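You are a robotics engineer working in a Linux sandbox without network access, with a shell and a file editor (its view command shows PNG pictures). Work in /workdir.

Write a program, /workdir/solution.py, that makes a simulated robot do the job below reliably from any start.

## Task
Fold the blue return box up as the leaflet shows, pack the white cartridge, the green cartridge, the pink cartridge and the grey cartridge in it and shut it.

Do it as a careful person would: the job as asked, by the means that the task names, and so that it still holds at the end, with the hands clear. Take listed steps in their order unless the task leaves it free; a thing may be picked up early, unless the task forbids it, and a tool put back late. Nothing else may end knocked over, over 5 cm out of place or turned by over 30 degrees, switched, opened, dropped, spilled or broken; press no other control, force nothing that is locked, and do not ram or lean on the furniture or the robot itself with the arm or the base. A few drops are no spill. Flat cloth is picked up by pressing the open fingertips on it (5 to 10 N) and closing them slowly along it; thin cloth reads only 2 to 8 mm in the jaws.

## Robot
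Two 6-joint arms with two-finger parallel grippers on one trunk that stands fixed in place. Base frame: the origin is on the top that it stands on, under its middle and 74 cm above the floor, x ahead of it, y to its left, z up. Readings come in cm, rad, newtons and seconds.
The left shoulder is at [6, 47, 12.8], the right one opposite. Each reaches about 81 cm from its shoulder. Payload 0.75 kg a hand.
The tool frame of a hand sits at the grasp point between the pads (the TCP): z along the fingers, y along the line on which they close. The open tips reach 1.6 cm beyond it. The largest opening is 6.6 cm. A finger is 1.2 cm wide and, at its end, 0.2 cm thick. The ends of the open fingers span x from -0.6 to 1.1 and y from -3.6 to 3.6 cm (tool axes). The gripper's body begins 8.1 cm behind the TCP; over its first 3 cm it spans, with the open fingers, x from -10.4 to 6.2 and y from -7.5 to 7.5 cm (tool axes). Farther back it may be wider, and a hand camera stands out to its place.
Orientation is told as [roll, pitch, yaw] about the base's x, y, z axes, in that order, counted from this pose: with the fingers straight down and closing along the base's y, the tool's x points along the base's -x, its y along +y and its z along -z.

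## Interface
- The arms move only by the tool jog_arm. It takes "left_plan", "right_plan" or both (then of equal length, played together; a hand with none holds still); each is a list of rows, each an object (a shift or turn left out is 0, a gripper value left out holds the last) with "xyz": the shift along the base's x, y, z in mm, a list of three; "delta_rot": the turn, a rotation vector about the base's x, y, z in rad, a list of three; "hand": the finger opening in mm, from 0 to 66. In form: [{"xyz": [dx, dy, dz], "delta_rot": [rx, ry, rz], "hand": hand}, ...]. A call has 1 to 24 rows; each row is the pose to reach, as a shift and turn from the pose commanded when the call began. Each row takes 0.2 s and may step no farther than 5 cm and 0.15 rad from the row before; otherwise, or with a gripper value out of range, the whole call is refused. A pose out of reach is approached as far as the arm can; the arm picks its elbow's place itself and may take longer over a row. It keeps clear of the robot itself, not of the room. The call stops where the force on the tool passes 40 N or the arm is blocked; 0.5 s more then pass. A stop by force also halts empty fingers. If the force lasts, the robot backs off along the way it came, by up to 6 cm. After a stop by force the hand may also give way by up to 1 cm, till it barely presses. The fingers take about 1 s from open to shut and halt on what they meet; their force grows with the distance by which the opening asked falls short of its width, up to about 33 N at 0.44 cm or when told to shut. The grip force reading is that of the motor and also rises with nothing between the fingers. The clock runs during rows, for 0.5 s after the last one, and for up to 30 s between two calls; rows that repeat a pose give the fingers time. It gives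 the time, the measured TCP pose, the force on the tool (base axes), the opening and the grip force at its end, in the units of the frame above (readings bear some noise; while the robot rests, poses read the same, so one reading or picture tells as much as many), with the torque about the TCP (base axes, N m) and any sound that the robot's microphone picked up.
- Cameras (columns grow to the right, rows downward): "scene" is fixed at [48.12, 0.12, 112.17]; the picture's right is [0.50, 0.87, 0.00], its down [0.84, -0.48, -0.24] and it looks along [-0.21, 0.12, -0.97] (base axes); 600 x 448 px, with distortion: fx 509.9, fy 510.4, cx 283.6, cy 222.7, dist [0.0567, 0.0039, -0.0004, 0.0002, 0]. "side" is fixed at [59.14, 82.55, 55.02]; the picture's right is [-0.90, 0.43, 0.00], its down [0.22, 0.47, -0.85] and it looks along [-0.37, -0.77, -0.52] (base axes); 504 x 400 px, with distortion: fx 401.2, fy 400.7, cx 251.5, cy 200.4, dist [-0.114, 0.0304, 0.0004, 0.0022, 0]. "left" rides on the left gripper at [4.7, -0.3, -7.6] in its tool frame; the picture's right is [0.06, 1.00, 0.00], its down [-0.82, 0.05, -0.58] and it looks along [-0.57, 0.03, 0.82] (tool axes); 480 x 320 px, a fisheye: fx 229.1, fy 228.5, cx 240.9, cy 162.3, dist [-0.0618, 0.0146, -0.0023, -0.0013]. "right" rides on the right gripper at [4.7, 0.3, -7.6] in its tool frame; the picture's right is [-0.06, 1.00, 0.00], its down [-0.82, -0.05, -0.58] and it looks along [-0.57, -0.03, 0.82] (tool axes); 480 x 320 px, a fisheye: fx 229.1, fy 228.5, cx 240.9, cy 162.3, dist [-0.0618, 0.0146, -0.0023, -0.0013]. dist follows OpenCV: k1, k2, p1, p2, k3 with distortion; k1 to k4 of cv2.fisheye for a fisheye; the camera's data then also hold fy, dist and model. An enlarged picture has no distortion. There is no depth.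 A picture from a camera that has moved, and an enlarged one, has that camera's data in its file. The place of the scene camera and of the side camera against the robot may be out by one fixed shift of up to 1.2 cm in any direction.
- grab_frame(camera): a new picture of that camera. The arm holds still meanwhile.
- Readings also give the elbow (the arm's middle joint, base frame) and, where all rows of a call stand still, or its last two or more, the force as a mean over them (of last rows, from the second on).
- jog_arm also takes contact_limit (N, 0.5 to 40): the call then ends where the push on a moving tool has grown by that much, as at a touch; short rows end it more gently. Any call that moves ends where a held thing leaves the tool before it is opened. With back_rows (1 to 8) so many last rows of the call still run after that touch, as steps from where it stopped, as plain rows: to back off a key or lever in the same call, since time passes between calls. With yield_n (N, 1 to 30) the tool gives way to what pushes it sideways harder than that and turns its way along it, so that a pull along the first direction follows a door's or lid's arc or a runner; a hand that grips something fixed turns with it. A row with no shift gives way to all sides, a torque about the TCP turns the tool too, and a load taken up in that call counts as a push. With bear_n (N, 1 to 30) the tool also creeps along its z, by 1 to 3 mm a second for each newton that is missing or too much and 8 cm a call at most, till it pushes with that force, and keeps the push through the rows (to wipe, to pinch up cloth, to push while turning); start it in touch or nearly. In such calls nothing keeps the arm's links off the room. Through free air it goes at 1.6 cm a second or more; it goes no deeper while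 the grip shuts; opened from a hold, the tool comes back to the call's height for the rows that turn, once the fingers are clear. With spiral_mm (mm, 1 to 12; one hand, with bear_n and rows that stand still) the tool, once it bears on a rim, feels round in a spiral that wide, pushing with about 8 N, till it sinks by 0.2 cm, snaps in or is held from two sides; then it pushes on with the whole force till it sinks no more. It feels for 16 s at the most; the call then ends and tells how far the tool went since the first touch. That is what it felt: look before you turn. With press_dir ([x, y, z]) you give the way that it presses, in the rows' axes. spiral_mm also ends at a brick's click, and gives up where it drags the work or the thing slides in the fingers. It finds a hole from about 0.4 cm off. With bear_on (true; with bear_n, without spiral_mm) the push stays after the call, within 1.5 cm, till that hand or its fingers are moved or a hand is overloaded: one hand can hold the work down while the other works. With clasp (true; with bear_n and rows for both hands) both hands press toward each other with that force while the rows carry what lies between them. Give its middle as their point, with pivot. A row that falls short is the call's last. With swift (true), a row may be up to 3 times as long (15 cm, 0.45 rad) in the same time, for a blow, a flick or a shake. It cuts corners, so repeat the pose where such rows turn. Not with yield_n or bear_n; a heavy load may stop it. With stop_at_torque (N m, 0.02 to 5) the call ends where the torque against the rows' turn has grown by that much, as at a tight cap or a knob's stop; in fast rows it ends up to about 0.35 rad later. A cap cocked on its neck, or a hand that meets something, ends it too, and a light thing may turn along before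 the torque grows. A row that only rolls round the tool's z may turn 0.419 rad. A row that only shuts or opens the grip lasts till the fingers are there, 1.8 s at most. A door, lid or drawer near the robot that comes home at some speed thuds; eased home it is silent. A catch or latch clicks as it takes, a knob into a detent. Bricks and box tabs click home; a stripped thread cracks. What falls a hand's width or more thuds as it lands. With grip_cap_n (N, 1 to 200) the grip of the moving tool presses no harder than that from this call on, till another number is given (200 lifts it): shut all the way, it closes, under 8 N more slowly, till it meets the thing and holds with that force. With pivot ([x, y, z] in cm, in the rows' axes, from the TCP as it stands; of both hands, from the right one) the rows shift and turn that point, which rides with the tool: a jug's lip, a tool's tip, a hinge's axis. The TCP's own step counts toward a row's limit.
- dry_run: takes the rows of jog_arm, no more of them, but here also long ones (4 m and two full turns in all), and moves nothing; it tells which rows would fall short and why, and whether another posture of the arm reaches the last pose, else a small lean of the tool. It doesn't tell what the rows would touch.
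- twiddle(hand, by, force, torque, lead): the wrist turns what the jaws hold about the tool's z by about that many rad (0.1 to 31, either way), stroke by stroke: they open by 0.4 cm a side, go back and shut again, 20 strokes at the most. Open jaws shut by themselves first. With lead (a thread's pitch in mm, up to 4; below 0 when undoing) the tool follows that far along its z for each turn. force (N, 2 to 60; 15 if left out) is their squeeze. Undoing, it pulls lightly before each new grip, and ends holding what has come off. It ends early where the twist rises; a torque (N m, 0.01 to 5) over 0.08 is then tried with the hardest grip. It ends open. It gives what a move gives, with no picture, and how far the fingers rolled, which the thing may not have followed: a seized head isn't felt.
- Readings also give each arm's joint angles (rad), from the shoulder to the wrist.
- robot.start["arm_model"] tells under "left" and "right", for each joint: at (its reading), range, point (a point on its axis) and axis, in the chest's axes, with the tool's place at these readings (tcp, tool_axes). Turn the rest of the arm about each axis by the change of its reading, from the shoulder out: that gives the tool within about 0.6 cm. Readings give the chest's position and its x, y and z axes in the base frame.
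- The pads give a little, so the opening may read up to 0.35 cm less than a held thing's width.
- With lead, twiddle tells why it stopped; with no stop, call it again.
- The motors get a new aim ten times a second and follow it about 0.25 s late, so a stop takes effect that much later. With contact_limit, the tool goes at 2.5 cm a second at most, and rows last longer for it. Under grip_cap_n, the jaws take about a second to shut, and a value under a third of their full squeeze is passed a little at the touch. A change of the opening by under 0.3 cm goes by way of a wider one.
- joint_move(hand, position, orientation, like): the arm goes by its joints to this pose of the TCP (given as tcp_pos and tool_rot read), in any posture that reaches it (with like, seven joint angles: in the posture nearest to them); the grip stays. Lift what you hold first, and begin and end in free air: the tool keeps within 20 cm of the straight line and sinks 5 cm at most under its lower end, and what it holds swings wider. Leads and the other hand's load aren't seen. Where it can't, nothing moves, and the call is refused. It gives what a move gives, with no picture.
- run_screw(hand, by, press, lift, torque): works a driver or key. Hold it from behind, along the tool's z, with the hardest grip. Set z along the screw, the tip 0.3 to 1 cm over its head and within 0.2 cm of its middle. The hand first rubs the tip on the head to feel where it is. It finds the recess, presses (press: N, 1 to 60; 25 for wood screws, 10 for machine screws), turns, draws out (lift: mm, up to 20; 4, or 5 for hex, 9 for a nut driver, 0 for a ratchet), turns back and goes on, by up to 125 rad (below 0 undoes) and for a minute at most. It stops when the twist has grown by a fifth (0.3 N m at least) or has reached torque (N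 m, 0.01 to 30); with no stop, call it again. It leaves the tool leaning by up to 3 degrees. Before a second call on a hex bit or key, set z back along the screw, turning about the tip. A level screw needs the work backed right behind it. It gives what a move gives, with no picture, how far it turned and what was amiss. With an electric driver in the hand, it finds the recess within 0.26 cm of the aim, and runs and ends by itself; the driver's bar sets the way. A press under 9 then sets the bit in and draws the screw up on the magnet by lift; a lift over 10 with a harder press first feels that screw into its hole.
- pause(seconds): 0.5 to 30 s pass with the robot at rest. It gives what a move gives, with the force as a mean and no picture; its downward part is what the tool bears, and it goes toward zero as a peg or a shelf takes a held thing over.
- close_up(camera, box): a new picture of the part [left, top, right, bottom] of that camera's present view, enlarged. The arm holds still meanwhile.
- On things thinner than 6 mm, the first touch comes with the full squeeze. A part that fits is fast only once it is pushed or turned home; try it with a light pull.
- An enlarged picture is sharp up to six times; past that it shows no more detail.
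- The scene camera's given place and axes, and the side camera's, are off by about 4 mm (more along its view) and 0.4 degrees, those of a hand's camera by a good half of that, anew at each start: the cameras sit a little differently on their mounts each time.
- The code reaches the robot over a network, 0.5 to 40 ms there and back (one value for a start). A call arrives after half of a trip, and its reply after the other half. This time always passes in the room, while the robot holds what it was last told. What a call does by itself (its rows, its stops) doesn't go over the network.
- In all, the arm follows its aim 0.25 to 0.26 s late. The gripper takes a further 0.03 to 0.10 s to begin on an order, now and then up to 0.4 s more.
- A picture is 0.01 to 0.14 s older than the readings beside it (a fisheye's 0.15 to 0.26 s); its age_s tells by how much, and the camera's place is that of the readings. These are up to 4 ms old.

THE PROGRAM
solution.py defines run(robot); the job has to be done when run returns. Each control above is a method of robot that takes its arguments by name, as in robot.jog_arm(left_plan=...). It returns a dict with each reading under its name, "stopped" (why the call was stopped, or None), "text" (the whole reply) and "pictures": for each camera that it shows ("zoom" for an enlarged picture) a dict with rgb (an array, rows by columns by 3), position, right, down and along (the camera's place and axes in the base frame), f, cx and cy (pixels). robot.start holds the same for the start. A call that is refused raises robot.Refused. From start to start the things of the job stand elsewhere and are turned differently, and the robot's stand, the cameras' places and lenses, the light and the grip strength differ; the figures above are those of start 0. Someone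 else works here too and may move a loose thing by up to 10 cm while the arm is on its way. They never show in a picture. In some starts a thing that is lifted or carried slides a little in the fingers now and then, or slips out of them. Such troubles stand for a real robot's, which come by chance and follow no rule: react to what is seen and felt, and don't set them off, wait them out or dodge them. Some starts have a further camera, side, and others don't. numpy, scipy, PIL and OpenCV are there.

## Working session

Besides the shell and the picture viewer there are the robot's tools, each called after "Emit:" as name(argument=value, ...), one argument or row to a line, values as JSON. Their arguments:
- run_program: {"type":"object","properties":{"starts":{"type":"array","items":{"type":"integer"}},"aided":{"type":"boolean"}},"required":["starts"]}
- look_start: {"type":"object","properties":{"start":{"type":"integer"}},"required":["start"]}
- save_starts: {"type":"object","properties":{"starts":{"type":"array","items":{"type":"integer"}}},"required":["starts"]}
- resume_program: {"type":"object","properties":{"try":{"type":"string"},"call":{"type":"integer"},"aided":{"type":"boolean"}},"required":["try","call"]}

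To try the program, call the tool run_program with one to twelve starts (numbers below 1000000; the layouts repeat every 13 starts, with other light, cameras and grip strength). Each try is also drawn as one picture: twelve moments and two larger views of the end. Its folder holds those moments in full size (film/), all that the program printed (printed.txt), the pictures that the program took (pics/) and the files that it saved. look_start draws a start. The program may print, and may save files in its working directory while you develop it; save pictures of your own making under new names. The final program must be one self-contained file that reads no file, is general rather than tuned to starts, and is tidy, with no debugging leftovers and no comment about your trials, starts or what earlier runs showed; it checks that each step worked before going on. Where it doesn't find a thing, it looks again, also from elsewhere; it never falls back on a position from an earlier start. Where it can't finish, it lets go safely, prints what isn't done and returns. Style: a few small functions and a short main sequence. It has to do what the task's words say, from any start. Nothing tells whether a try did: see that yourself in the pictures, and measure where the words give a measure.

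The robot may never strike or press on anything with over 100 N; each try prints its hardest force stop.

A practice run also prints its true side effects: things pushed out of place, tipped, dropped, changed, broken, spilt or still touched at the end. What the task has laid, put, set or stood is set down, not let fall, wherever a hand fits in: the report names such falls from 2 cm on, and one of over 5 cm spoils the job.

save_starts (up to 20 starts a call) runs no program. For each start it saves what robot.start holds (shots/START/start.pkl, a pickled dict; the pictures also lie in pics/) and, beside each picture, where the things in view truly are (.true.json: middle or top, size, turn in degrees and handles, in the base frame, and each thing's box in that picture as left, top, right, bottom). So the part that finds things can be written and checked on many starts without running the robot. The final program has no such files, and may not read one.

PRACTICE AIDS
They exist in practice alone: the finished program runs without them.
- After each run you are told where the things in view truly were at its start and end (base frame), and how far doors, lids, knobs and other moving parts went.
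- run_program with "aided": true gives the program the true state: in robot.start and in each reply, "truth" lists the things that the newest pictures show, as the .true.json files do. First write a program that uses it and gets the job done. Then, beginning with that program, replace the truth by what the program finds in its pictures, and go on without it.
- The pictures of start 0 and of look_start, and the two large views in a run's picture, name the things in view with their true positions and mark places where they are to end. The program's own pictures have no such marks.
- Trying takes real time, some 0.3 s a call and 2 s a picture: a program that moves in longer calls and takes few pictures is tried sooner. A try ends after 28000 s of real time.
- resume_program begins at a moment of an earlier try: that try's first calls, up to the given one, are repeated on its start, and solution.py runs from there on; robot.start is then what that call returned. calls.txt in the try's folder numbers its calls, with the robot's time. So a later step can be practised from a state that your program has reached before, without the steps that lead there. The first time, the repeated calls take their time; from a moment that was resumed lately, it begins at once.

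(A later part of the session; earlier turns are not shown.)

Emit:
run_program(
  starts=[100,101,102,103,104,105,106,107,108,109,110,111],
)

```text
start 100: the program ran to its end; ended at 1134 s after 783 calls; force stops 0; side effects: none; picture: runs/106_start100/film.png
truly, at the start (base frame, cm): blue return box middle [25.5, -5.5, 0.2], turned 64.0 degrees; white cartridge middle [30.4, 46.5, 1.5], turned 166.0 degrees; blue return box inside top [25.1, -5.4, 0.3], turned 64.0 degrees; green cartridge middle [28.5, 40.1, 1.5], turned 160.0 degrees; pink cartridge middle [26.6, 33.7, 1.5], turned 166.0 degrees; grey cartridge middle [24.6, 27.3, 1.5], turned 160.0 degrees; small filter tray middle [27.5, 36.9, 0.6], turned 163.0 degrees; blue return box left front ear middle [28.4, -21.9, 0.2], turned to -0.0 degrees (shut 90.0, open 0.0); blue return box left inner wall middle [16.4, -24.4, 0.2], turned to 0.0 degrees (shut 90.0, open 0.0); blue return box right inner wall middle [34.5, 13.3, 0.2], turned to 0.0 degrees (shut 90.0, open 0.0); blue return box left wall top middle [17.9, -21.3, 0.2], turned to 0.0 degrees (shut 90.0, open 0.0); blue return box left outer wall middle [19.4, -18.1, 0.2], turned to 0.0 degrees (shut 90.0, open 0.0); blue return box right wall top middle [33.0, 10.2, 0.2], turned to 0.0 degrees (shut 90.0, open 0.0); blue return box right back ear middle [22.6, 10.8, 0.2], turned to 0.0 degrees (shut 90.0, open 0.0); blue return box front wall middle [34.3, -9.8, 0.2], turned to 0.0 degrees (shut 90.0, open 0.0); blue return box right lid wing middle [13.0, 13.8, 0.2], turned to 0.0 degrees (shut 90.0, open 0.0)
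truly, at the end (base frame, cm): blue return box middle [25.1, -3.9, 0.2], turned 84.0 degrees; white cartridge middle [22.0, -8.3, 1.4], turned 177.0 degrees; blue return box inside top [24.7, -3.9, 0.3], turned 84.0 degrees; green cartridge middle [22.1, -1.5, 1.4], turned 178.0 degrees; pink cartridge middle [27.7, -5.1, 1.4], turned 176.0 degrees; grey cartridge middle [28.0, 1.0, 1.4], turned 176.0 degrees; small filter tray middle [27.5, 36.9, 0.6], turned 163.0 degrees; blue return box left wall top middle [24.0, -14.4, 6.4], turned to 93.4 degrees (shut 90.0, open 0.0); blue return box left outer wall middle [24.0, -14.7, 3.3], turned to 89.6 degrees (shut 90.0, open 0.0); blue return box left front ear middle [27.7, -14.7, 3.2], turned to 89.6 degrees (shut 90.0, open 0.0); blue return box left inner wall middle [24.1, -14.0, 3.3], turned to 86.0 degrees (shut 90.0, open 0.0); blue return box left lid wing middle [24.1, -13.4, 3.9], turned to 95.3 degrees (shut 90.0, open 0.0); blue return box left back ear middle [20.4, -14.0, 3.1], turned to 89.6 degrees (shut 90.0, open 0.0); blue return box right wall top middle [26.1, 6.6, 6.4], turned to 91.8 degrees (shut 90.0, open 0.0); blue return box right outer wall middle [26.1, 6.9, 3.3], turned to 89.6 degrees (shut 90.0, open 0.0); blue return box right back ear middle [22.5, 6.9, 3.1], turned to 89.6 degrees (shut 90.0, open 0.0)
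truly, parts that move: blue return box left front ear turns from 90 (shut) to 0 (open) degrees: -0 at the start, -15.6 to 91.3 on the way, 89.6 at the end; blue return box left inner wall turns from 90 (shut) to 0 (open) degrees: 0 at the start, 0 to 110.9 on the way, 86 at the end; blue return box right inner wall turns from 90 (shut) to 0 (open) degrees: 0 at the start, 0 to 110.8 on the way, 87.5 at the end; blue return box left wall top turns from 90 (shut) to 0 (open) degrees: 0 at the start, -0.4 to 98.5 on the way, 93.4 at the end; blue return box left outer wall turns from 90 (shut) to 0 (open) degrees: 0 at the start, -4 to 90.6 on the way, 89.6 at the end; blue return box right wall top turns from 90 (shut) to 0 (open) degrees: 0 at the start, -0.5 to 98.4 on the way, 91.8 at the end; blue return box right back ear turns from 90 (shut) to 0 (open) degrees: 0 at the start, -21.8 to 121.9 on the way, 89.6 at the end; blue return box front wall turns from 90 (shut) to 0 (open) degrees: 0 at the start, 0 to 92.1 on the way, 89.4 at the end
Trying again: the cartridge is no longer where it was.

start 101: the program ran to its end; ended at 1022 s after 725 calls; force stops 0; side effects: none; picture: runs/106_start101/film.png
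truly, at the start (base frame, cm): blue return box middle [27.6, -6.5, 0.2], turned 124.0 degrees; white cartridge middle [21.9, 26.1, 1.5], turned -39.0 degrees; blue return box inside top [27.3, -6.8, 0.3], turned 124.0 degrees; green cartridge middle [26.4, 31.1, 1.5], turned -45.0 degrees; pink cartridge middle [30.8, 36.1, 1.5], turned -39.0 degrees; grey cartridge middle [35.3, 41.1, 1.5], turned -45.0 degrees; blue return box front wall middle [35.7, -1.1, 0.2], turned to 0.0 degrees (shut 90.0, open 0.0); blue return box right front ear middle [28.1, 10.0, 0.2], turned to -0.0 degrees (shut 90.0, open 0.0); blue return box right outer wall middle [19.8, 5.1, 0.2], turned to 0.0 degrees (shut 90.0, open 0.0); blue return box right wall top middle [17.9, 8.0, 0.2], turned to 0.0 degrees (shut 90.0, open 0.0); blue return box right inner wall middle [16.0, 10.8, 0.2], turned to 0.0 degrees (shut 90.0, open 0.0); blue return box back wall middle [19.5, -12.0, 0.2], turned to -0.0 degrees (shut 90.0, open 0.0); blue return box right back ear middle [12.1, -0.7, 0.2], turned to 0.0 degrees (shut 90.0, open 0.0); blue return box left front ear middle [43.2, -12.3, 0.2], turned to -0.0 degrees (shut 90.0, open 0.0); blue return box left outer wall middle [35.4, -18.2, 0.2], turned to 0.0 degrees (shut 90.0, open 0.0); small filter tray middle [28.6, 33.6, 0.6], turned -42.0 degrees
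truly, at the end (base frame, cm): blue return box middle [26.1, -3.8, 0.2], turned 85.0 degrees; white cartridge middle [23.2, -8.7, 1.4], turned -3.0 degrees; blue return box inside top [25.7, -3.8, 0.3], turned 85.0 degrees; green cartridge middle [23.5, -1.9, 1.4], turned -3.0 degrees; pink cartridge middle [28.6, -5.9, 1.4], turned -4.0 degrees; grey cartridge middle [29.1, 0.6, 1.4], turned -5.0 degrees; small filter tray middle [28.6, 33.6, 0.6], turned -42.0 degrees; blue return box left wall top middle [25.2, -14.3, 6.4], turned to 93.8 degrees (shut 90.0, open 0.0); blue return box left outer wall middle [25.2, -14.6, 3.3], turned to 89.6 degrees (shut 90.0, open 0.0); blue return box left front ear middle [28.9, -14.6, 3.2], turned to 89.6 degrees (shut 90.0, open 0.0); blue return box left inner wall middle [25.2, -13.9, 3.3], turned to 85.6 degrees (shut 90.0, open 0.0); blue return box left lid wing middle [25.3, -13.0, 3.9], turned to 101.0 degrees (shut 90.0, open 0.0); blue return box left back ear middle [21.6, -14.0, 3.1], turned to 89.6 degrees (shut 90.0, open 0.0); blue return box right wall top middle [27.0, 6.7, 6.4], turned to 92.1 degrees (shut 90.0, open 0.0); blue return box lid middle [26.0, -3.8, 6.2], turned to 91.0 degrees (shut 90.0, open 0.0); blue return box right outer wall middle [27.0, 7.0, 3.3], turned to 89.6 degrees (shut 90.0, open 0.0)
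truly, parts that move: blue return box front wall turns from 90 (shut) to 0 (open) degrees: 0 at the start, 0 to 92.1 on the way, 89.3 at the end; blue return box right front ear turns from 90 (shut) to 0 (open) degrees: -0 at the start, -20.8 to 108.9 on the way, 89.6 at the end; blue return box right outer wall turns from 90 (shut) to 0 (open) degrees: 0 at the start, -1.1 to 91 on the way, 89.6 at the end; blue return box right wall top turns from 90 (shut) to 0 (open) degrees: 0 at the start, 0 to 98.1 on the way, 92.1 at the end; blue return box right inner wall turns from 90 (shut) to 0 (open) degrees: 0 at the start, 0 to 113 on the way, 87.3 at the end; blue return box back wall turns from 90 (shut) to 0 (open) degrees: -0 at the start, -0 to 92 on the way, 91 at the end; blue return box right back ear turns from 90 (shut) to 0 (open) degrees: 0 at the start, -21.9 to 123.3 on the way, 89.6 at the end; blue return box left front ear turns from 90 (shut) to 0 (open) degrees: -0 at the start, -17.5 to 90.8 on the way, 89.6 at the end

start 102: the program ran to its end; ended at 1037 s after 732 calls; force stops 0; side effects: none; picture: runs/106_start102/film.png
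truly, at the start (base frame, cm): blue return box middle [24.8, -9.1, 0.2], turned 115.0 degrees; white cartridge middle [13.1, 33.0, 1.5], turned -82.0 degrees; blue return box inside top [24.4, -9.3, 0.3], turned 115.0 degrees; green cartridge middle [19.8, 33.7, 1.5], turned -88.0 degrees; pink cartridge middle [26.5, 34.3, 1.5], turned -82.0 degrees; grey cartridge middle [33.2, 34.9, 1.5], turned -88.0 degrees; blue return box right front ear middle [27.9, 7.2, 0.2], turned to -0.0 degrees (shut 90.0, open 0.0); blue return box front wall middle [33.6, -5.0, 0.2], turned to 0.0 degrees (shut 90.0, open 0.0); blue return box right outer wall middle [18.9, 3.6, 0.2], turned to 0.0 degrees (shut 90.0, open 0.0); blue return box right wall top middle [17.4, 6.7, 0.2], turned to 0.0 degrees (shut 90.0, open 0.0); blue return box right inner wall middle [15.9, 9.8, 0.2], turned to 0.0 degrees (shut 90.0, open 0.0); blue return box right back ear middle [10.3, -1.0, 0.2], turned to 0.0 degrees (shut 90.0, open 0.0); blue return box back wall middle [15.9, -13.3, 0.2], turned to -0.0 degrees (shut 90.0, open 0.0); blue return box left front ear middle [39.2, -17.3, 0.2], turned to -0.0 degrees (shut 90.0, open 0.0); blue return box left outer wall middle [30.7, -21.8, 0.2], turned to 0.0 degrees (shut 90.0, open 0.0); blue return box left wall top middle [32.1, -25.0, 0.2], turned to 0.0 degrees (shut 90.0, open 0.0)
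truly, at the end (base frame, cm): blue return box middle [26.1, -4.8, 0.2], turned 85.0 degrees; white cartridge middle [22.5, -10.0, 1.4], turned -3.0 degrees; blue return box inside top [25.7, -4.8, 0.3], turned 85.0 degrees; green cartridge middle [23.1, -3.1, 1.4], turned -4.0 degrees; pink cartridge middle [28.5, -6.9, 1.4], turned -4.0 degrees; grey cartridge middle [28.8, -0.4, 1.4], turned -5.0 degrees; small filter tray middle [23.2, 34.0, 0.6], turned -85.0 degrees; blue return box left wall top middle [25.1, -15.3, 6.4], turned to 93.6 degrees (shut 90.0, open 0.0); blue return box left outer wall middle [25.1, -15.6, 3.3], turned to 89.6 degrees (shut 90.0, open 0.0); blue return box left front ear middle [28.8, -15.6, 3.2], turned to 89.6 degrees (shut 90.0, open 0.0); blue return box left inner wall middle [25.1, -14.9, 3.3], turned to 85.8 degrees (shut 90.0, open 0.0); blue return box left lid wing middle [25.2, -14.3, 3.9], turned to 93.8 degrees (shut 90.0, open 0.0); blue return box left back ear middle [21.5, -14.9, 3.1], turned to 89.6 degrees (shut 90.0, open 0.0); blue return box right wall top middle [27.1, 5.7, 6.4], turned to 91.1 degrees (shut 90.0, open 0.0); blue return box right outer wall middle [27.1, 6.0, 3.3], turned to 89.6 degrees (shut 90.0, open 0.0); blue return box right back ear middle [23.5, 6.0, 3.1], turned to 89.6 degrees (shut 90.0, open 0.0)
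truly, parts that move: blue return box right front ear turns from 90 (shut) to 0 (open) degrees: -0 at the start, -20.8 to 115.5 on the way, 89.6 at the end; blue return box front wall turns from 90 (shut) to 0 (open) degrees: 0 at the start, 0 to 92.1 on the way, 89.2 at the end; blue return box right outer wall turns from 90 (shut) to 0 (open) degrees: 0 at the start, -0.1 to 91.2 on the way, 89.6 at the end; blue return box right wall top turns from 90 (shut) to 0 (open) degrees: 0 at the start, -0.1 to 97 on the way, 91.1 at the end; blue return box right inner wall turns from 90 (shut) to 0 (open) degrees: 0 at the start, 0 to 110.9 on the way, 88.3 at the end; blue return box right back ear turns from 90 (shut) to 0 (open) degrees: 0 at the start, -22.2 to 125.1 on the way, 89.6 at the end; blue return box back wall turns from 90 (shut) to 0 (open) degrees: -0 at the start, -0 to 92 on the way, 91.2 at the end; blue return box left front ear turns from 90 (shut) to 0 (open) degrees: -0 at the start, -17 to 90.8 on the way, 89.6 at the end
Trying again: the cartridge is no longer where it was.

start 103: the program ran to its end; ended at 1121 s after 765 calls; force stops 0; side effects: none; picture: runs/106_start103/film.png
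truly, at the start (base frame, cm): blue return box middle [23.8, -3.0, 0.2], turned 84.0 degrees; white cartridge middle [25.3, 32.2, 1.5], turned 99.0 degrees; blue return box inside top [23.4, -2.9, 0.3], turned 84.0 degrees; green cartridge middle [18.7, 31.5, 1.5], turned 93.0 degrees; pink cartridge middle [12.0, 30.8, 1.5], turned 99.0 degrees; grey cartridge middle [5.4, 30.1, 1.5], turned 93.0 degrees; blue return box front wall middle [33.5, -4.0, 0.2], turned to 0.0 degrees (shut 90.0, open 0.0); blue return box right front ear middle [34.8, 9.4, 0.2], turned to -0.0 degrees (shut 90.0, open 0.0); blue return box right outer wall middle [25.2, 10.9, 0.2], turned to 0.0 degrees (shut 90.0, open 0.0); blue return box back wall middle [14.0, -2.0, 0.2], turned to -0.0 degrees (shut 90.0, open 0.0); blue return box right wall top middle [25.6, 14.4, 0.2], turned to 0.0 degrees (shut 90.0, open 0.0); blue return box left front ear middle [32.0, -17.4, 0.2], turned to -0.0 degrees (shut 90.0, open 0.0); blue return box left outer wall middle [22.3, -16.9, 0.2], turned to 0.0 degrees (shut 90.0, open 0.0); blue return box right back ear middle [15.5, 11.4, 0.2], turned to 0.0 degrees (shut 90.0, open 0.0); blue return box right inner wall middle [26.0, 17.8, 0.2], turned to 0.0 degrees (shut 90.0, open 0.0); blue return box left wall top middle [21.9, -20.4, 0.2], turned to 0.0 degrees (shut 90.0, open 0.0)
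truly, at the end (base frame, cm): blue return box middle [26.5, -2.4, 0.2], turned 86.0 degrees; white cartridge middle [23.3, -7.2, 1.4], turned 178.0 degrees; blue return box inside top [26.1, -2.3, 0.3], turned 86.0 degrees; green cartridge middle [23.7, -0.4, 1.4], turned 178.0 degrees; pink cartridge middle [29.0, -4.2, 1.4], turned 178.0 degrees; grey cartridge middle [29.3, 2.4, 1.4], turned 176.0 degrees; small filter tray middle [15.4, 31.1, 0.6], turned 96.0 degrees; blue return box left wall top middle [25.6, -12.9, 6.4], turned to 92.6 degrees (shut 90.0, open 0.0); blue return box left outer wall middle [25.6, -13.2, 3.3], turned to 89.6 degrees (shut 90.0, open 0.0); blue return box left front ear middle [29.3, -13.1, 3.2], turned to 89.6 degrees (shut 90.0, open 0.0); blue return box left inner wall middle [25.7, -12.5, 3.3], turned to 86.7 degrees (shut 90.0, open 0.0); blue return box left back ear middle [22.0, -12.6, 3.1], turned to 89.6 degrees (shut 90.0, open 0.0); blue return box left lid wing middle [25.8, -11.7, 3.9], turned to 99.0 degrees (shut 90.0, open 0.0); blue return box right wall top middle [27.3, 8.1, 6.5], turned to 89.6 degrees (shut 90.0, open 0.0); blue return box right outer wall middle [27.3, 8.4, 3.3], turned to 89.6 degrees (shut 90.0, open 0.0); blue return box right back ear middle [23.7, 8.4, 3.1], turned to 89.6 degrees (shut 90.0, open 0.0)
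truly, parts that move: blue return box front wall turns from 90 (shut) to 0 (open) degrees: 0 at the start, 0 to 92.1 on the way, 89.4 at the end; blue return box right front ear turns from 90 (shut) to 0 (open) degrees: -0 at the start, -22.7 to 98.2 on the way, 89.6 at the end; blue return box right outer wall turns from 90 (shut) to 0 (open) degrees: 0 at the start, -0.1 to 90.8 on the way, 89.6 at the end; blue return box back wall turns from 90 (shut) to 0 (open) degrees: -0 at the start, -0 to 92 on the way, 90.9 at the end; blue return box right wall top turns from 90 (shut) to 0 (open) degrees: 0 at the start, -0.1 to 98.1 on the way, 89.6 at the end; blue return box left front ear turns from 90 (shut) to 0 (open) degrees: -0 at the start, -18.7 to 94.9 on the way, 89.6 at the end; blue return box left outer wall turns from 90 (shut) to 0 (open) degrees: 0 at the start, -5.9 to 90.6 on the way, 89.6 at the end; blue return box right back ear turns from 90 (shut) to 0 (open) degrees: 0 at the start, -21.2 to 124.1 on the way, 89.6 at the end
Trying again: the wing is not pinched against the lid.

start 104: the program ran to its end; ended at 1065 s after 748 calls; force stops 0; side effects: none; picture: runs/106_start104/film.png
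truly, at the start (base frame, cm): blue return box middle [26.3, -10.1, 0.2], turned 69.0 degrees; white cartridge middle [33.4, 44.7, 1.5], turned 168.0 degrees; blue return box inside top [26.0, -9.9, 0.3], turned 69.0 degrees; green cartridge middle [31.7, 38.2, 1.5], turned 162.0 degrees; pink cartridge middle [30.0, 31.8, 1.5], turned 168.0 degrees; grey cartridge middle [28.3, 25.3, 1.5], turned 162.0 degrees; blue return box left front ear middle [30.5, -26.1, 0.2], turned to -0.0 degrees (shut 90.0, open 0.0); small filter tray middle [30.8, 35.0, 0.6], turned 165.0 degrees; blue return box left inner wall middle [18.9, -29.6, 0.2], turned to 0.0 degrees (shut 90.0, open 0.0); blue return box left wall top middle [20.1, -26.4, 0.2], turned to 0.0 degrees (shut 90.0, open 0.0); blue return box left outer wall middle [21.3, -23.2, 0.2], turned to 0.0 degrees (shut 90.0, open 0.0); blue return box front wall middle [35.5, -13.6, 0.2], turned to 0.0 degrees (shut 90.0, open 0.0); blue return box right inner wall middle [33.8, 9.5, 0.2], turned to 0.0 degrees (shut 90.0, open 0.0); blue return box right wall top middle [32.6, 6.3, 0.2], turned to 0.0 degrees (shut 90.0, open 0.0); blue return box left back ear middle [12.5, -19.2, 0.2], turned to 0.0 degrees (shut 90.0, open 0.0)
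truly, at the end (base frame, cm): blue return box middle [26.5, -4.2, 0.2], turned 85.0 degrees; white cartridge middle [23.6, -9.4, 1.4], turned 179.0 degrees; blue return box inside top [26.1, -4.1, 0.3], turned 85.0 degrees; green cartridge middle [23.7, -2.7, 1.4], turned 179.0 degrees; pink cartridge middle [29.4, -6.1, 1.4], turned 178.0 degrees; grey cartridge middle [29.7, 0.4, 1.4], turned 177.0 degrees; small filter tray middle [30.8, 35.0, 0.6], turned 165.0 degrees; blue return box left wall top middle [25.6, -14.6, 6.4], turned to 92.7 degrees (shut 90.0, open 0.0); blue return box left outer wall middle [25.6, -15.0, 3.3], turned to 89.6 degrees (shut 90.0, open 0.0); blue return box left front ear middle [29.3, -14.9, 3.2], turned to 89.6 degrees (shut 90.0, open 0.0); blue return box left inner wall middle [25.6, -14.3, 3.3], turned to 86.6 degrees (shut 90.0, open 0.0); blue return box left lid wing middle [25.7, -13.7, 3.9], turned to 93.6 degrees (shut 90.0, open 0.0); blue return box left back ear middle [22.0, -14.3, 3.1], turned to 89.6 degrees (shut 90.0, open 0.0); blue return box right wall top middle [27.3, 6.3, 6.4], turned to 92.3 degrees (shut 90.0, open 0.0); blue return box right outer wall middle [27.3, 6.7, 3.3], turned to 89.6 degrees (shut 90.0, open 0.0); blue return box right back ear middle [23.7, 6.6, 3.1], turned to 89.6 degrees (shut 90.0, open 0.0)
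truly, parts that move: blue return box left front ear turns from 90 (shut) to 0 (open) degrees: -0 at the start, -14.1 to 99.5 on the way, 89.6 at the end; blue return box left inner wall turns from 90 (shut) to 0 (open) degrees: 0 at the start, 0 to 110.6 on the way, 86.6 at the end; blue return box left wall top turns from 90 (shut) to 0 (open) degrees: 0 at the start, -0.4 to 98 on the way, 92.7 at the end; blue return box left outer wall turns from 90 (shut) to 0 (open) degrees: 0 at the start, -2.7 to 90.6 on the way, 89.6 at the end; blue return box front wall turns from 90 (shut) to 0 (open) degrees: 0 at the start, 0 to 92 on the way, 89.1 at the end; blue return box right inner wall turns from 90 (shut) to 0 (open) degrees: 0 at the start, 0 to 110.6 on the way, 87 at the end; blue return box right wall top turns from 90 (shut) to 0 (open) degrees: 0 at the start, -0.1 to 98.9 on the way, 92.3 at the end; blue return box left back ear turns from 90 (shut) to 0 (open) degrees: 0 at the start, -6.6 to 121.8 on the way, 89.6 at the end

start 105: the program ran to its end; ended at 1109 s after 773 calls; force stops 0; side effects: none; picture: runs/106_start105/film.png
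truly, at the start (base frame, cm): blue return box middle [24.1, -5.6, 0.2], turned 91.0 degrees; white cartridge middle [12.6, 25.0, 1.5], turned -71.0 degrees; blue return box inside top [23.7, -5.6, 0.3], turned 91.0 degrees; green cartridge middle [19.0, 26.8, 1.5], turned -77.0 degrees; pink cartridge middle [25.5, 28.7, 1.5], turned -71.0 degrees; grey cartridge middle [31.9, 30.5, 1.5], turned -77.0 degrees; blue return box front wall middle [33.9, -5.3, 0.2], turned to 0.0 degrees (shut 90.0, open 0.0); blue return box right front ear middle [33.5, 8.2, 0.2], turned to -0.0 degrees (shut 90.0, open 0.0); blue return box right outer wall middle [23.8, 8.4, 0.2], turned to 0.0 degrees (shut 90.0, open 0.0); blue return box right wall top middle [23.7, 11.9, 0.2], turned to 0.0 degrees (shut 90.0, open 0.0); blue return box back wall middle [14.3, -5.8, 0.2], turned to -0.0 degrees (shut 90.0, open 0.0); blue return box right inner wall middle [23.6, 15.3, 0.2], turned to 0.0 degrees (shut 90.0, open 0.0); blue return box right back ear middle [14.1, 7.7, 0.2], turned to 0.0 degrees (shut 90.0, open 0.0); blue return box left front ear middle [34.1, -18.8, 0.2], turned to -0.0 degrees (shut 90.0, open 0.0); blue return box left outer wall middle [24.5, -19.6, 0.2], turned to 0.0 degrees (shut 90.0, open 0.0); blue return box left wall top middle [24.6, -23.0, 0.2], turned to 0.0 degrees (shut 90.0, open 0.0)
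truly, at the end (base frame, cm): blue return box middle [25.7, -4.8, 0.2], turned 82.0 degrees; white cartridge middle [22.5, -9.8, 1.4], turned -7.0 degrees; blue return box inside top [25.3, -4.7, 0.3], turned 82.0 degrees; green cartridge middle [23.1, -2.9, 1.4], turned -8.0 degrees; pink cartridge middle [28.3, -7.1, 1.4], turned -6.0 degrees; grey cartridge middle [29.0, -0.2, 1.4], turned -7.0 degrees; small filter tray middle [22.3, 27.8, 0.6], turned -74.0 degrees; blue return box left wall top middle [24.3, -15.2, 6.4], turned to 93.0 degrees (shut 90.0, open 0.0); blue return box left front ear middle [27.9, -15.7, 3.2], turned to 89.6 degrees (shut 90.0, open 0.0); blue return box left outer wall middle [24.2, -15.5, 3.3], turned to 89.6 degrees (shut 90.0, open 0.0); blue return box left inner wall middle [24.3, -14.8, 3.3], turned to 86.4 degrees (shut 90.0, open 0.0); blue return box left lid wing middle [24.5, -14.2, 3.9], turned to 93.9 degrees (shut 90.0, open 0.0); blue return box left back ear middle [20.7, -14.7, 3.1], turned to 89.6 degrees (shut 90.0, open 0.0); blue return box right wall top middle [27.2, 5.6, 6.4], turned to 92.1 degrees (shut 90.0, open 0.0); blue return box right back ear middle [23.6, 6.1, 3.1], turned to 89.6 degrees (shut 90.0, open 0.0); blue return box right outer wall middle [27.2, 6.0, 3.3], turned to 89.6 degrees (shut 90.0, open 0.0)
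truly, parts that move: blue return box front wall turns from 90 (shut) to 0 (open) degrees: 0 at the start, 0 to 92.1 on the way, 89.1 at the end; blue return box right front ear turns from 90 (shut) to 0 (open) degrees: -0 at the start, -22 to 114.8 on the way, 89.6 at the end; blue return box right outer wall turns from 90 (shut) to 0 (open) degrees: 0 at the start, -0.1 to 91.2 on the way, 89.6 at the end; blue return box right wall top turns from 90 (shut) to 0 (open) degrees: 0 at the start, -0.1 to 98 on the way, 92.1 at the end; blue return box back wall turns from 90 (shut) to 0 (open) degrees: -0 at the start, -0 to 92.1 on the way, 91.2 at the end; blue return box right inner wall turns from 90 (shut) to 0 (open) degrees: 0 at the start, 0 to 111.1 on the way, 87.2 at the end; blue return box right back ear turns from 90 (shut) to 0 (open) degrees: 0 at the start, -21.5 to 123.4 on the way, 89.6 at the end; blue return box left front ear turns from 90 (shut) to 0 (open) degrees: -0 at the start, -18.6 to 98.8 on the way, 89.6 at the end
Trying again: the flat box did not slide to its place.

start 106: the program ran to its end; ended at 1086 s after 750 calls; force stops 0; side effects: none; picture: runs/106_start106/film.png
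truly, at the start (base frame, cm): blue return box middle [22.8, -6.9, 0.2], turned 80.0 degrees; white cartridge middle [34.0, 44.6, 1.5], turned -175.0 degrees; blue return box inside top [22.4, -6.8, 0.3], turned 80.0 degrees; green cartridge middle [34.2, 37.9, 1.5], turned 179.0 degrees; pink cartridge middle [34.5, 31.2, 1.5], turned -175.0 degrees; grey cartridge middle [34.7, 24.5, 1.5], turned 179.0 degrees; blue return box left front ear middle [30.1, -21.8, 0.2], turned to -0.0 degrees (shut 90.0, open 0.0); small filter tray middle [34.4, 34.6, 0.6], turned -178.0 degrees; blue return box left inner wall middle [19.3, -27.5, 0.2], turned to 0.0 degrees (shut 90.0, open 0.0); blue return box left wall top middle [19.9, -24.1, 0.2], turned to 0.0 degrees (shut 90.0, open 0.0); blue return box right inner wall middle [26.2, 13.7, 0.2], turned to 0.0 degrees (shut 90.0, open 0.0); blue return box left outer wall middle [20.4, -20.7, 0.2], turned to 0.0 degrees (shut 90.0, open 0.0); blue return box right wall top middle [25.7, 10.4, 0.2], turned to 0.0 degrees (shut 90.0, open 0.0); blue return box right outer wall middle [25.1, 6.9, 0.2], turned to 0.0 degrees (shut 90.0, open 0.0); blue return box right back ear middle [15.5, 8.0, 0.2], turned to 0.0 degrees (shut 90.0, open 0.0); blue return box front wall middle [32.4, -8.5, 0.2], turned to 0.0 degrees (shut 90.0, open 0.0)
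truly, at the end (base frame, cm): blue return box middle [28.3, -4.5, 0.2], turned 86.0 degrees; white cartridge middle [25.7, -9.8, 1.4], turned 177.0 degrees; blue return box inside top [27.9, -4.5, 0.3], turned 86.0 degrees; green cartridge middle [25.5, -2.9, 1.4], turned 177.0 degrees; pink cartridge middle [30.8, -6.7, 1.4], turned 177.0 degrees; grey cartridge middle [31.4, -0.1, 1.4], turned 176.0 degrees; small filter tray middle [34.1, 32.5, 0.6], turned -177.0 degrees; blue return box left wall top middle [27.5, -15.0, 6.4], turned to 93.5 degrees (shut 90.0, open 0.0); blue return box left outer wall middle [27.5, -15.4, 3.3], turned to 89.6 degrees (shut 90.0, open 0.0); blue return box left front ear middle [31.2, -15.3, 3.2], turned to 89.6 degrees (shut 90.0, open 0.0); blue return box left inner wall middle [27.6, -14.7, 3.3], turned to 85.8 degrees (shut 90.0, open 0.0); blue return box left back ear middle [23.9, -14.8, 3.1], turned to 89.6 degrees (shut 90.0, open 0.0); blue return box left lid wing middle [27.7, -13.8, 3.9], turned to 101.0 degrees (shut 90.0, open 0.0); blue return box right wall top middle [29.0, 6.0, 6.5], turned to 90.2 degrees (shut 90.0, open 0.0); blue return box right outer wall middle [29.0, 6.3, 3.3], turned to 89.6 degrees (shut 90.0, open 0.0); blue return box right back ear middle [25.4, 6.2, 3.1], turned to 89.6 degrees (shut 90.0, open 0.0)
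truly, parts that move: blue return box left front ear turns from 90 (shut) to 0 (open) degrees: -0 at the start, -16.6 to 95.4 on the way, 89.6 at the end; blue return box left inner wall turns from 90 (shut) to 0 (open) degrees: 0 at the start, 0 to 112.3 on the way, 85.8 at the end; blue return box left wall top turns from 90 (shut) to 0 (open) degrees: 0 at the start, -0.3 to 98.1 on the way, 93.5 at the end; blue return box right inner wall turns from 90 (shut) to 0 (open) degrees: 0 at the start, -0.1 to 110.7 on the way, 89.2 at the end; blue return box left outer wall turns from 90 (shut) to 0 (open) degrees: 0 at the start, -4.6 to 90.7 on the way, 89.6 at the end; blue return box right wall top turns from 90 (shut) to 0 (open) degrees: 0 at the start, 0 to 98.1 on the way, 90.2 at the end; blue return box right outer wall turns from 90 (shut) to 0 (open) degrees: 0 at the start, -1.7 to 91.2 on the way, 89.6 at the end; blue return box right back ear turns from 90 (shut) to 0 (open) degrees: 0 at the start, -21.7 to 121.9 on the way, 89.6 at the end

start 107: the program ran to its end; ended at 1113 s after 770 calls; force stops 0; side effects: none; picture: runs/106_start107/film.png
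truly, at the start (base frame, cm): blue return box middle [25.6, -5.8, 0.2], turned 63.0 degrees; white cartridge middle [29.5, 45.2, 1.5], turned -153.0 degrees; blue return box inside top [25.3, -5.6, 0.3], turned 63.0 degrees; green cartridge middle [32.2, 39.1, 1.5], turned -159.0 degrees; pink cartridge middle [35.0, 33.0, 1.5], turned -153.0 degrees; grey cartridge middle [37.8, 26.9, 1.5], turned -159.0 degrees; small filter tray middle [33.6, 36.1, 0.6], turned -156.0 degrees; blue return box left front ear middle [28.1, -22.2, 0.2], turned to -0.0 degrees (shut 90.0, open 0.0); blue return box left inner wall middle [16.1, -24.4, 0.2], turned to 0.0 degrees (shut 90.0, open 0.0); blue return box left wall top middle [17.6, -21.3, 0.2], turned to 0.0 degrees (shut 90.0, open 0.0); blue return box right inner wall middle [35.2, 12.8, 0.2], turned to 0.0 degrees (shut 90.0, open 0.0); blue return box left outer wall middle [19.2, -18.2, 0.2], turned to 0.0 degrees (shut 90.0, open 0.0); blue return box right wall top middle [33.6, 9.8, 0.2], turned to 0.0 degrees (shut 90.0, open 0.0); blue return box right back ear middle [23.2, 10.6, 0.2], turned to 0.0 degrees (shut 90.0, open 0.0); blue return box front wall middle [34.3, -10.3, 0.2], turned to 0.0 degrees (shut 90.0, open 0.0); blue return box right lid wing middle [13.7, 13.9, 0.2], turned to 0.0 degrees (shut 90.0, open 0.0)
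truly, at the end (base frame, cm): blue return box middle [25.3, -3.6, 0.2], turned 83.0 degrees; white cartridge middle [22.6, -8.7, 1.4], turned 176.0 degrees; blue return box inside top [25.0, -3.6, 0.3], turned 83.0 degrees; green cartridge middle [23.4, -1.8, 1.4], turned 176.0 degrees; pink cartridge middle [27.9, -5.8, 1.4], turned 175.0 degrees; grey cartridge middle [28.8, 1.2, 1.4], turned 175.0 degrees; small filter tray middle [33.6, 36.0, 0.6], turned -156.0 degrees; blue return box left wall top middle [24.1, -14.1, 6.4], turned to 92.9 degrees (shut 90.0, open 0.0); blue return box left outer wall middle [24.1, -14.4, 3.3], turned to 89.6 degrees (shut 90.0, open 0.0); blue return box left front ear middle [27.8, -14.5, 3.2], turned to 89.6 degrees (shut 90.0, open 0.0); blue return box left inner wall middle [24.2, -13.7, 3.3], turned to 86.4 degrees (shut 90.0, open 0.0); blue return box left lid wing middle [24.3, -13.1, 3.9], turned to 95.2 degrees (shut 90.0, open 0.0); blue return box left back ear middle [20.6, -13.7, 3.1], turned to 89.6 degrees (shut 90.0, open 0.0); blue return box right wall top middle [26.6, 6.8, 6.4], turned to 91.8 degrees (shut 90.0, open 0.0); blue return box right outer wall middle [26.6, 7.1, 3.3], turned to 89.6 degrees (shut 90.0, open 0.0); blue return box right back ear middle [23.0, 7.2, 3.1], turned to 89.6 degrees (shut 90.0, open 0.0)
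truly, parts that move: blue return box left front ear turns from 90 (shut) to 0 (open) degrees: -0 at the start, -19.9 to 96 on the way, 89.6 at the end; blue return box left inner wall turns from 90 (shut) to 0 (open) degrees: 0 at the start, 0 to 110.4 on the way, 86.4 at the end; blue return box left wall top turns from 90 (shut) to 0 (open) degrees: 0 at the start, -0.5 to 98 on the way, 92.9 at the end; blue return box right inner wall turns from 90 (shut) to 0 (open) degrees: 0 at the start, 0 to 112.8 on the way, 87.5 at the end; blue return box left outer wall turns from 90 (shut) to 0 (open) degrees: 0 at the start, -4.7 to 90.7 on the way, 89.6 at the end; blue return box right wall top turns from 90 (shut) to 0 (open) degrees: 0 at the start, 0 to 98.1 on the way, 91.8 at the end; blue return box right back ear turns from 90 (shut) to 0 (open) degrees: 0 at the start, -22 to 122.3 on the way, 89.6 at the end; blue return box front wall turns from 90 (shut) to 0 (open) degrees: 0 at the start, 0 to 92.1 on the way, 89.1 at the end
Trying again: the flat box did not slide to its place.

start 108: the program ran to its end; ended at 1094 s after 769 calls; force stops 0; side effects: none; picture: runs/106_start108/film.png
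truly, at the start (base frame, cm): blue return box middle [24.5, -1.9, 0.2], turned 71.0 degrees; white cartridge middle [17.7, 34.9, 1.5], turned -85.0 degrees; blue return box inside top [24.1, -1.8, 0.3], turned 71.0 degrees; green cartridge middle [24.4, 35.1, 1.5], turned -91.0 degrees; pink cartridge middle [31.1, 35.3, 1.5], turned -85.0 degrees; grey cartridge middle [37.8, 35.5, 1.5], turned -91.0 degrees; blue return box front wall middle [33.7, -5.2, 0.2], turned to 0.0 degrees (shut 90.0, open 0.0); blue return box right outer wall middle [29.1, 11.3, 0.2], turned to 0.0 degrees (shut 90.0, open 0.0); blue return box right front ear middle [38.1, 7.6, 0.2], turned to -0.0 degrees (shut 90.0, open 0.0); blue return box back wall middle [15.2, 1.3, 0.2], turned to -0.0 degrees (shut 90.0, open 0.0); blue return box right wall top middle [30.3, 14.6, 0.2], turned to 0.0 degrees (shut 90.0, open 0.0); blue return box right back ear middle [19.8, 14.0, 0.2], turned to 0.0 degrees (shut 90.0, open 0.0); small filter tray middle [27.7, 35.2, 0.6], turned -88.0 degrees; blue return box right inner wall middle [31.4, 17.8, 0.2], turned to 0.0 degrees (shut 90.0, open 0.0); blue return box left outer wall middle [19.8, -15.1, 0.2], turned to 0.0 degrees (shut 90.0, open 0.0); blue return box left front ear middle [29.1, -17.9, 0.2], turned to -0.0 degrees (shut 90.0, open 0.0)
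truly, at the end (base frame, cm): blue return box middle [24.6, -3.5, 0.2], turned 84.0 degrees; white cartridge middle [21.1, -8.0, 1.4], turned -3.0 degrees; blue return box inside top [24.2, -3.5, 0.3], turned 84.0 degrees; green cartridge middle [22.2, -1.5, 1.4], turned -3.0 degrees; pink cartridge middle [26.7, -5.4, 1.4], turned -4.0 degrees; grey cartridge middle [27.5, 1.1, 1.4], turned -5.0 degrees; small filter tray middle [27.7, 35.2, 0.6], turned -88.0 degrees; blue return box left wall top middle [23.4, -14.0, 6.4], turned to 93.5 degrees (shut 90.0, open 0.0); blue return box left outer wall middle [23.4, -14.3, 3.3], turned to 89.6 degrees (shut 90.0, open 0.0); blue return box left front ear middle [27.1, -14.4, 3.2], turned to 89.6 degrees (shut 90.0, open 0.0); blue return box left inner wall middle [23.5, -13.6, 3.3], turned to 85.9 degrees (shut 90.0, open 0.0); blue return box left lid wing middle [23.5, -13.0, 3.9], turned to 93.0 degrees (shut 90.0, open 0.0); blue return box left back ear middle [19.8, -13.6, 3.1], turned to 89.6 degrees (shut 90.0, open 0.0); blue return box right wall top middle [25.7, 6.9, 6.5], turned to 90.1 degrees (shut 90.0, open 0.0); blue return box right outer wall middle [25.7, 7.3, 3.3], turned to 89.6 degrees (shut 90.0, open 0.0); blue return box right back ear middle [22.1, 7.3, 3.1], turned to 89.6 degrees (shut 90.0, open 0.0)
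truly, parts that move: blue return box front wall turns from 90 (shut) to 0 (open) degrees: 0 at the start, 0 to 92.1 on the way, 89.8 at the end; blue return box right outer wall turns from 90 (shut) to 0 (open) degrees: 0 at the start, -0.1 to 91.1 on the way, 89.6 at the end; blue return box right front ear turns from 90 (shut) to 0 (open) degrees: -0 at the start, -21.3 to 113 on the way, 89.6 at the end; blue return box back wall turns from 90 (shut) to 0 (open) degrees: -0 at the start, -0 to 92 on the way, 90.6 at the end; blue return box right wall top turns from 90 (shut) to 0 (open) degrees: 0 at the start, -0.1 to 98.1 on the way, 90.1 at the end; blue return box right back ear turns from 90 (shut) to 0 (open) degrees: 0 at the start, -20.8 to 123.6 on the way, 89.6 at the end; blue return box right inner wall turns from 90 (shut) to 0 (open) degrees: 0 at the start, 0 to 110.9 on the way, 89.2 at the end; blue return box left outer wall turns from 90 (shut) to 0 (open) degrees: 0 at the start, -3.3 to 90.4 on the way, 89.6 at the end
Trying again: the flat box did not slide to its place.

start 109: the program ran to its end; ended at 1129 s after 806 calls; force stops 0; side effects: none; picture: runs/106_start109/film.png
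truly, at the start (base frame, cm): blue return box middle [24.2, -4.3, 0.2], turned 99.0 degrees; white cartridge middle [29.7, 25.7, 1.5], turned 16.0 degrees; blue return box inside top [23.8, -4.4, 0.3], turned 99.0 degrees; green cartridge middle [28.2, 32.3, 1.5], turned 10.0 degrees; pink cartridge middle [26.7, 38.8, 1.5], turned 16.0 degrees; grey cartridge middle [25.3, 45.3, 1.5], turned 10.0 degrees; blue return box front wall middle [33.9, -2.8, 0.2], turned to 0.0 degrees (shut 90.0, open 0.0); blue return box right front ear middle [31.6, 10.5, 0.2], turned to -0.0 degrees (shut 90.0, open 0.0); blue return box right outer wall middle [22.0, 9.5, 0.2], turned to 0.0 degrees (shut 90.0, open 0.0); blue return box right wall top middle [21.4, 12.9, 0.2], turned to 0.0 degrees (shut 90.0, open 0.0); blue return box back wall middle [14.5, -5.9, 0.2], turned to -0.0 degrees (shut 90.0, open 0.0); blue return box right inner wall middle [20.8, 16.3, 0.2], turned to 0.0 degrees (shut 90.0, open 0.0); blue return box right back ear middle [12.5, 7.4, 0.2], turned to 0.0 degrees (shut 90.0, open 0.0); blue return box left front ear middle [35.9, -16.1, 0.2], turned to -0.0 degrees (shut 90.0, open 0.0); small filter tray middle [27.5, 35.5, 0.6], turned 13.0 degrees; blue return box left outer wall middle [26.5, -18.2, 0.2], turned to 0.0 degrees (shut 90.0, open 0.0)
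truly, at the end (base frame, cm): blue return box middle [27.1, -3.6, 0.2], turned 85.0 degrees; white cartridge middle [24.2, -8.7, 1.4], turned -3.0 degrees; blue return box inside top [26.7, -3.6, 0.3], turned 85.0 degrees; green cartridge middle [24.4, -2.0, 1.4], turned -3.0 degrees; pink cartridge middle [30.2, -5.7, 1.4], turned -3.0 degrees; grey cartridge middle [30.0, 0.6, 1.4], turned -4.0 degrees; small filter tray middle [27.5, 35.5, 0.6], turned 13.0 degrees; blue return box left wall top middle [26.2, -14.1, 6.4], turned to 93.5 degrees (shut 90.0, open 0.0); blue return box left outer wall middle [26.2, -14.5, 3.3], turned to 89.6 degrees (shut 90.0, open 0.0); blue return box left front ear middle [29.9, -14.4, 3.2], turned to 89.6 degrees (shut 90.0, open 0.0); blue return box left inner wall middle [26.3, -13.7, 3.3], turned to 85.8 degrees (shut 90.0, open 0.0); blue return box left back ear middle [22.7, -13.8, 3.1], turned to 89.6 degrees (shut 90.0, open 0.0); blue return box left lid wing middle [26.4, -13.1, 3.9], turned to 94.8 degrees (shut 90.0, open 0.0); blue return box right wall top middle [28.0, 6.8, 6.5], turned to 90.6 degrees (shut 90.0, open 0.0); blue return box right outer wall middle [28.0, 7.2, 3.3], turned to 89.6 degrees (shut 90.0, open 0.0); blue return box right back ear middle [24.4, 7.1, 3.1], turned to 89.6 degrees (shut 90.0, open 0.0)
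truly, parts that move: blue return box front wall turns from 90 (shut) to 0 (open) degrees: 0 at the start, 0 to 92.1 on the way, 89.1 at the end; blue return box right front ear turns from 90 (shut) to 0 (open) degrees: -0 at the start, -21.7 to 112.2 on the way, 89.6 at the end; blue return box right outer wall turns from 90 (shut) to 0 (open) degrees: 0 at the start, 0 to 91.1 on the way, 89.6 at the end; blue return box right wall top turns from 90 (shut) to 0 (open) degrees: 0 at the start, -0.2 to 98.5 on the way, 90.6 at the end; blue return box back wall turns from 90 (shut) to 0 (open) degrees: -0 at the start, -0 to 92 on the way, 91.2 at the end; blue return box right inner wall turns from 90 (shut) to 0 (open) degrees: 0 at the start, 0 to 112.6 on the way, 88.7 at the end; blue return box right back ear turns from 90 (shut) to 0 (open) degrees: 0 at the start, -20.3 to 124.9 on the way, 89.6 at the end; blue return box left front ear turns from 90 (shut) to 0 (open) degrees: -0 at the start, -19.5 to 102 on the way, 89.6 at the end
Trying again: the flat box did not slide to its place.

start 110: the program ran to its end; ended at 1087 s after 760 calls; force stops 0; side effects: none; picture: runs/106_start110/film.png
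truly, at the start (base frame, cm): blue return box middle [26.6, -2.1, 0.2], turned 98.0 degrees; white cartridge middle [36.8, 40.4, 1.5], turned 115.0 degrees; blue return box inside top [26.2, -2.2, 0.3], turned 98.0 degrees; green cartridge middle [30.6, 37.9, 1.5], turned 109.0 degrees; pink cartridge middle [24.4, 35.3, 1.5], turned 115.0 degrees; grey cartridge middle [18.2, 32.8, 1.5], turned 109.0 degrees; small filter tray middle [27.5, 36.6, 0.6], turned 112.0 degrees; blue return box left inner wall middle [29.6, -22.8, 0.2], turned to 0.0 degrees (shut 90.0, open 0.0); blue return box left wall top middle [29.1, -19.4, 0.2], turned to 0.0 degrees (shut 90.0, open 0.0); blue return box right inner wall middle [23.6, 18.6, 0.2], turned to 0.0 degrees (shut 90.0, open 0.0); blue return box left outer wall middle [28.6, -16.0, 0.2], turned to 0.0 degrees (shut 90.0, open 0.0); blue return box left front ear middle [38.1, -14.1, 0.2], turned to -0.0 degrees (shut 90.0, open 0.0); blue return box right wall top middle [24.1, 15.2, 0.2], turned to 0.0 degrees (shut 90.0, open 0.0); blue return box right outer wall middle [24.6, 11.7, 0.2], turned to 0.0 degrees (shut 90.0, open 0.0); blue return box right front ear middle [34.3, 12.6, 0.2], turned to -0.0 degrees (shut 90.0, open 0.0); blue return box left back ear middle [18.9, -16.8, 0.2], turned to 0.0 degrees (shut 90.0, open 0.0)
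truly, at the end (base frame, cm): blue return box middle [26.1, -3.3, 0.2], turned 87.0 degrees; white cartridge middle [23.2, -8.3, 1.4], turned 180.0 degrees; blue return box inside top [25.7, -3.3, 0.3], turned 87.0 degrees; green cartridge middle [23.3, -1.8, 1.4], turned 180.0 degrees; pink cartridge middle [28.9, -5.1, 1.4], turned 179.0 degrees; grey cartridge middle [28.9, 1.4, 1.4], turned 178.0 degrees; small filter tray middle [27.5, 36.6, 0.6], turned 112.0 degrees; blue return box left wall top middle [25.6, -13.8, 6.4], turned to 93.6 degrees (shut 90.0, open 0.0); blue return box left outer wall middle [25.6, -14.2, 3.3], turned to 89.6 degrees (shut 90.0, open 0.0); blue return box left front ear middle [29.3, -14.0, 3.2], turned to 89.6 degrees (shut 90.0, open 0.0); blue return box left inner wall middle [25.6, -13.5, 3.3], turned to 85.7 degrees (shut 90.0, open 0.0); blue return box left lid wing middle [25.7, -12.9, 3.9], turned to 93.4 degrees (shut 90.0, open 0.0); blue return box left back ear middle [22.0, -13.6, 3.1], turned to 89.6 degrees (shut 90.0, open 0.0); blue return box right wall top middle [26.7, 7.2, 6.5], turned to 88.1 degrees (shut 90.0, open 0.0); blue return box lid middle [26.1, -3.3, 6.2], turned to 90.9 degrees (shut 90.0, open 0.0); blue return box right outer wall middle [26.7, 7.5, 3.3], turned to 89.6 degrees (shut 90.0, open 0.0)
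truly, parts that move: blue return box left inner wall turns from 90 (shut) to 0 (open) degrees: 0 at the start, 0 to 111.4 on the way, 85.7 at the end; blue return box left wall top turns from 90 (shut) to 0 (open) degrees: 0 at the start, -0.4 to 98.2 on the way, 93.6 at the end; blue return box right inner wall turns from 90 (shut) to 0 (open) degrees: 0 at the start, 0 to 111.4 on the way, 91.2 at the end; blue return box left outer wall turns from 90 (shut) to 0 (open) degrees: 0 at the start, -6.2 to 90.6 on the way, 89.6 at the end; blue return box left front ear turns from 90 (shut) to 0 (open) degrees: -0 at the start, -19.6 to 95.4 on the way, 89.6 at the end; blue return box right wall top turns from 90 (shut) to 0 (open) degrees: 0 at the start, -0.8 to 98 on the way, 88.1 at the end; blue return box right outer wall turns from 90 (shut) to 0 (open) degrees: 0 at the start, -0.1 to 90.7 on the way, 89.6 at the end; blue return box right front ear turns from 90 (shut) to 0 (open) degrees: -0 at the start, -20.9 to 95.4 on the way, 89.6 at the end

start 111: the program ran to its end; ended at 1017 s after 724 calls; force stops 0; side effects: none; picture: runs/106_start111/film.png
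truly, at the start (base frame, cm): blue return box middle [26.3, -7.9, 0.2], turned 114.0 degrees; white cartridge middle [30.5, 45.3, 1.5], turned 151.0 degrees; blue return box inside top [25.9, -8.1, 0.3], turned 114.0 degrees; green cartridge middle [26.9, 39.7, 1.5], turned 145.0 degrees; pink cartridge middle [23.3, 34.0, 1.5], turned 151.0 degrees; grey cartridge middle [19.7, 28.4, 1.5], turned 145.0 degrees; blue return box left inner wall middle [34.7, -27.1, 0.2], turned to 0.0 degrees (shut 90.0, open 0.0); small filter tray middle [25.1, 36.8, 0.6], turned 148.0 degrees; blue return box left wall top middle [33.3, -24.0, 0.2], turned to 0.0 degrees (shut 90.0, open 0.0); blue return box left outer wall middle [31.9, -20.8, 0.2], turned to 0.0 degrees (shut 90.0, open 0.0); blue return box left back ear middle [22.8, -24.2, 0.2], turned to 0.0 degrees (shut 90.0, open 0.0); blue return box left front ear middle [40.6, -16.4, 0.2], turned to -0.0 degrees (shut 90.0, open 0.0); blue return box left lid wing middle [13.2, -26.8, 0.2], turned to 0.0 degrees (shut 90.0, open 0.0); blue return box right inner wall middle [17.9, 11.2, 0.2], turned to 0.0 degrees (shut 90.0, open 0.0); blue return box right front ear middle [29.7, 8.3, 0.2], turned to -0.0 degrees (shut 90.0, open 0.0); blue return box right wall top middle [19.3, 8.1, 0.2], turned to 0.0 degrees (shut 90.0, open 0.0)
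truly, at the end (base frame, cm): blue return box middle [23.3, -3.4, 0.2], turned 86.0 degrees; white cartridge middle [20.3, -8.2, 1.4], turned 179.0 degrees; blue return box inside top [22.9, -3.4, 0.3], turned 86.0 degrees; green cartridge middle [20.5, -1.7, 1.4], turned 179.0 degrees; pink cartridge middle [26.0, -5.3, 1.4], turned 178.0 degrees; grey cartridge middle [26.4, 1.5, 1.4], turned 178.0 degrees; small filter tray middle [25.1, 36.8, 0.6], turned 148.0 degrees; blue return box left wall top middle [22.6, -13.9, 6.4], turned to 93.6 degrees (shut 90.0, open 0.0); blue return box left outer wall middle [22.6, -14.2, 3.3], turned to 89.6 degrees (shut 90.0, open 0.0); blue return box left front ear middle [26.3, -14.1, 3.2], turned to 89.6 degrees (shut 90.0, open 0.0); blue return box left inner wall middle [22.6, -13.5, 3.3], turned to 85.8 degrees (shut 90.0, open 0.0); blue return box left back ear middle [19.0, -13.6, 3.1], turned to 89.6 degrees (shut 90.0, open 0.0); blue return box left lid wing middle [22.7, -12.6, 3.9], turned to 101.0 degrees (shut 90.0, open 0.0); blue return box right wall top middle [24.0, 7.1, 6.4], turned to 92.1 degrees (shut 90.0, open 0.0); blue return box lid middle [23.3, -3.4, 6.2], turned to 90.9 degrees (shut 90.0, open 0.0); blue return box right outer wall middle [24.0, 7.5, 3.3], turned to 89.6 degrees (shut 90.0, open 0.0)
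truly, parts that move: blue return box left inner wall turns from 90 (shut) to 0 (open) degrees: 0 at the start, 0 to 110.7 on the way, 85.8 at the end; blue return box left wall top turns from 90 (shut) to 0 (open) degrees: 0 at the start, -0.5 to 98.4 on the way, 93.6 at the end; blue return box left outer wall turns from 90 (shut) to 0 (open) degrees: 0 at the start, -5.5 to 90.5 on the way, 89.6 at the end; blue return box left back ear turns from 90 (shut) to 0 (open) degrees: 0 at the start, -9 to 120.8 on the way, 89.6 at the end; blue return box left front ear turns from 90 (shut) to 0 (open) degrees: -0 at the start, -18.4 to 90.6 on the way, 89.6 at the end; blue return box left lid wing turns from 90 (shut) to 0 (open) degrees: 0 at the start, 0 to 172 on the way, 101 at the end; blue return box right inner wall turns from 90 (shut) to 0 (open) degrees: 0 at the start, 0 to 110.7 on the way, 87.3 at the end; blue return box right front ear turns from 90 (shut) to 0 (open) degrees: -0 at the start, -21.2 to 113.5 on the way, 89.6 at the end
```

```bash
cd /workdir; cp -r dev/n dev/n_106; cmp solution.py dev/sol_106.py && echo same; ls runs/106_start100 runs/106_start100/film; python3 -c "
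from PIL import Image
import glob
print(Image.open('runs/106_start100/film.png').size)
for f in sorted(glob.glob('runs/106_start100/film/*')): print(f, Image.open(f).size)
"
```

```text
same
runs/106_start100:
calls.txt
film
film.png
pics
printed.txt
solution.py

runs/106_start100/film:
00_0s.png
01_29s.png
02_78s.png
03_116s.png
04_166s.png
05_264s.png
06_381s.png
07_599s.png
08_705s.png
09_824s.png
10_1018s.png
11_1134s.png
(1280, 1000)
runs/106_start100/film/00_0s.png (640, 400)
runs/106_start100/film/01_29s.png (640, 400)
runs/106_start100/film/02_78s.png (640, 400)
runs/106_start100/film/03_116s.png (640, 400)
runs/106_start100/film/04_166s.png (640, 400)
runs/106_start100/film/05_264s.png (640, 400)
runs/106_start100/film/06_381s.png (640, 400)
runs/106_start100/film/07_599s.png (640, 400)
runs/106_start100/film/08_705s.png (640, 400)
runs/106_start100/film/09_824s.png (640, 400)
runs/106_start100/film/10_1018s.png (640, 400)
runs/106_start100/film/11_1134s.png (640, 400)
```

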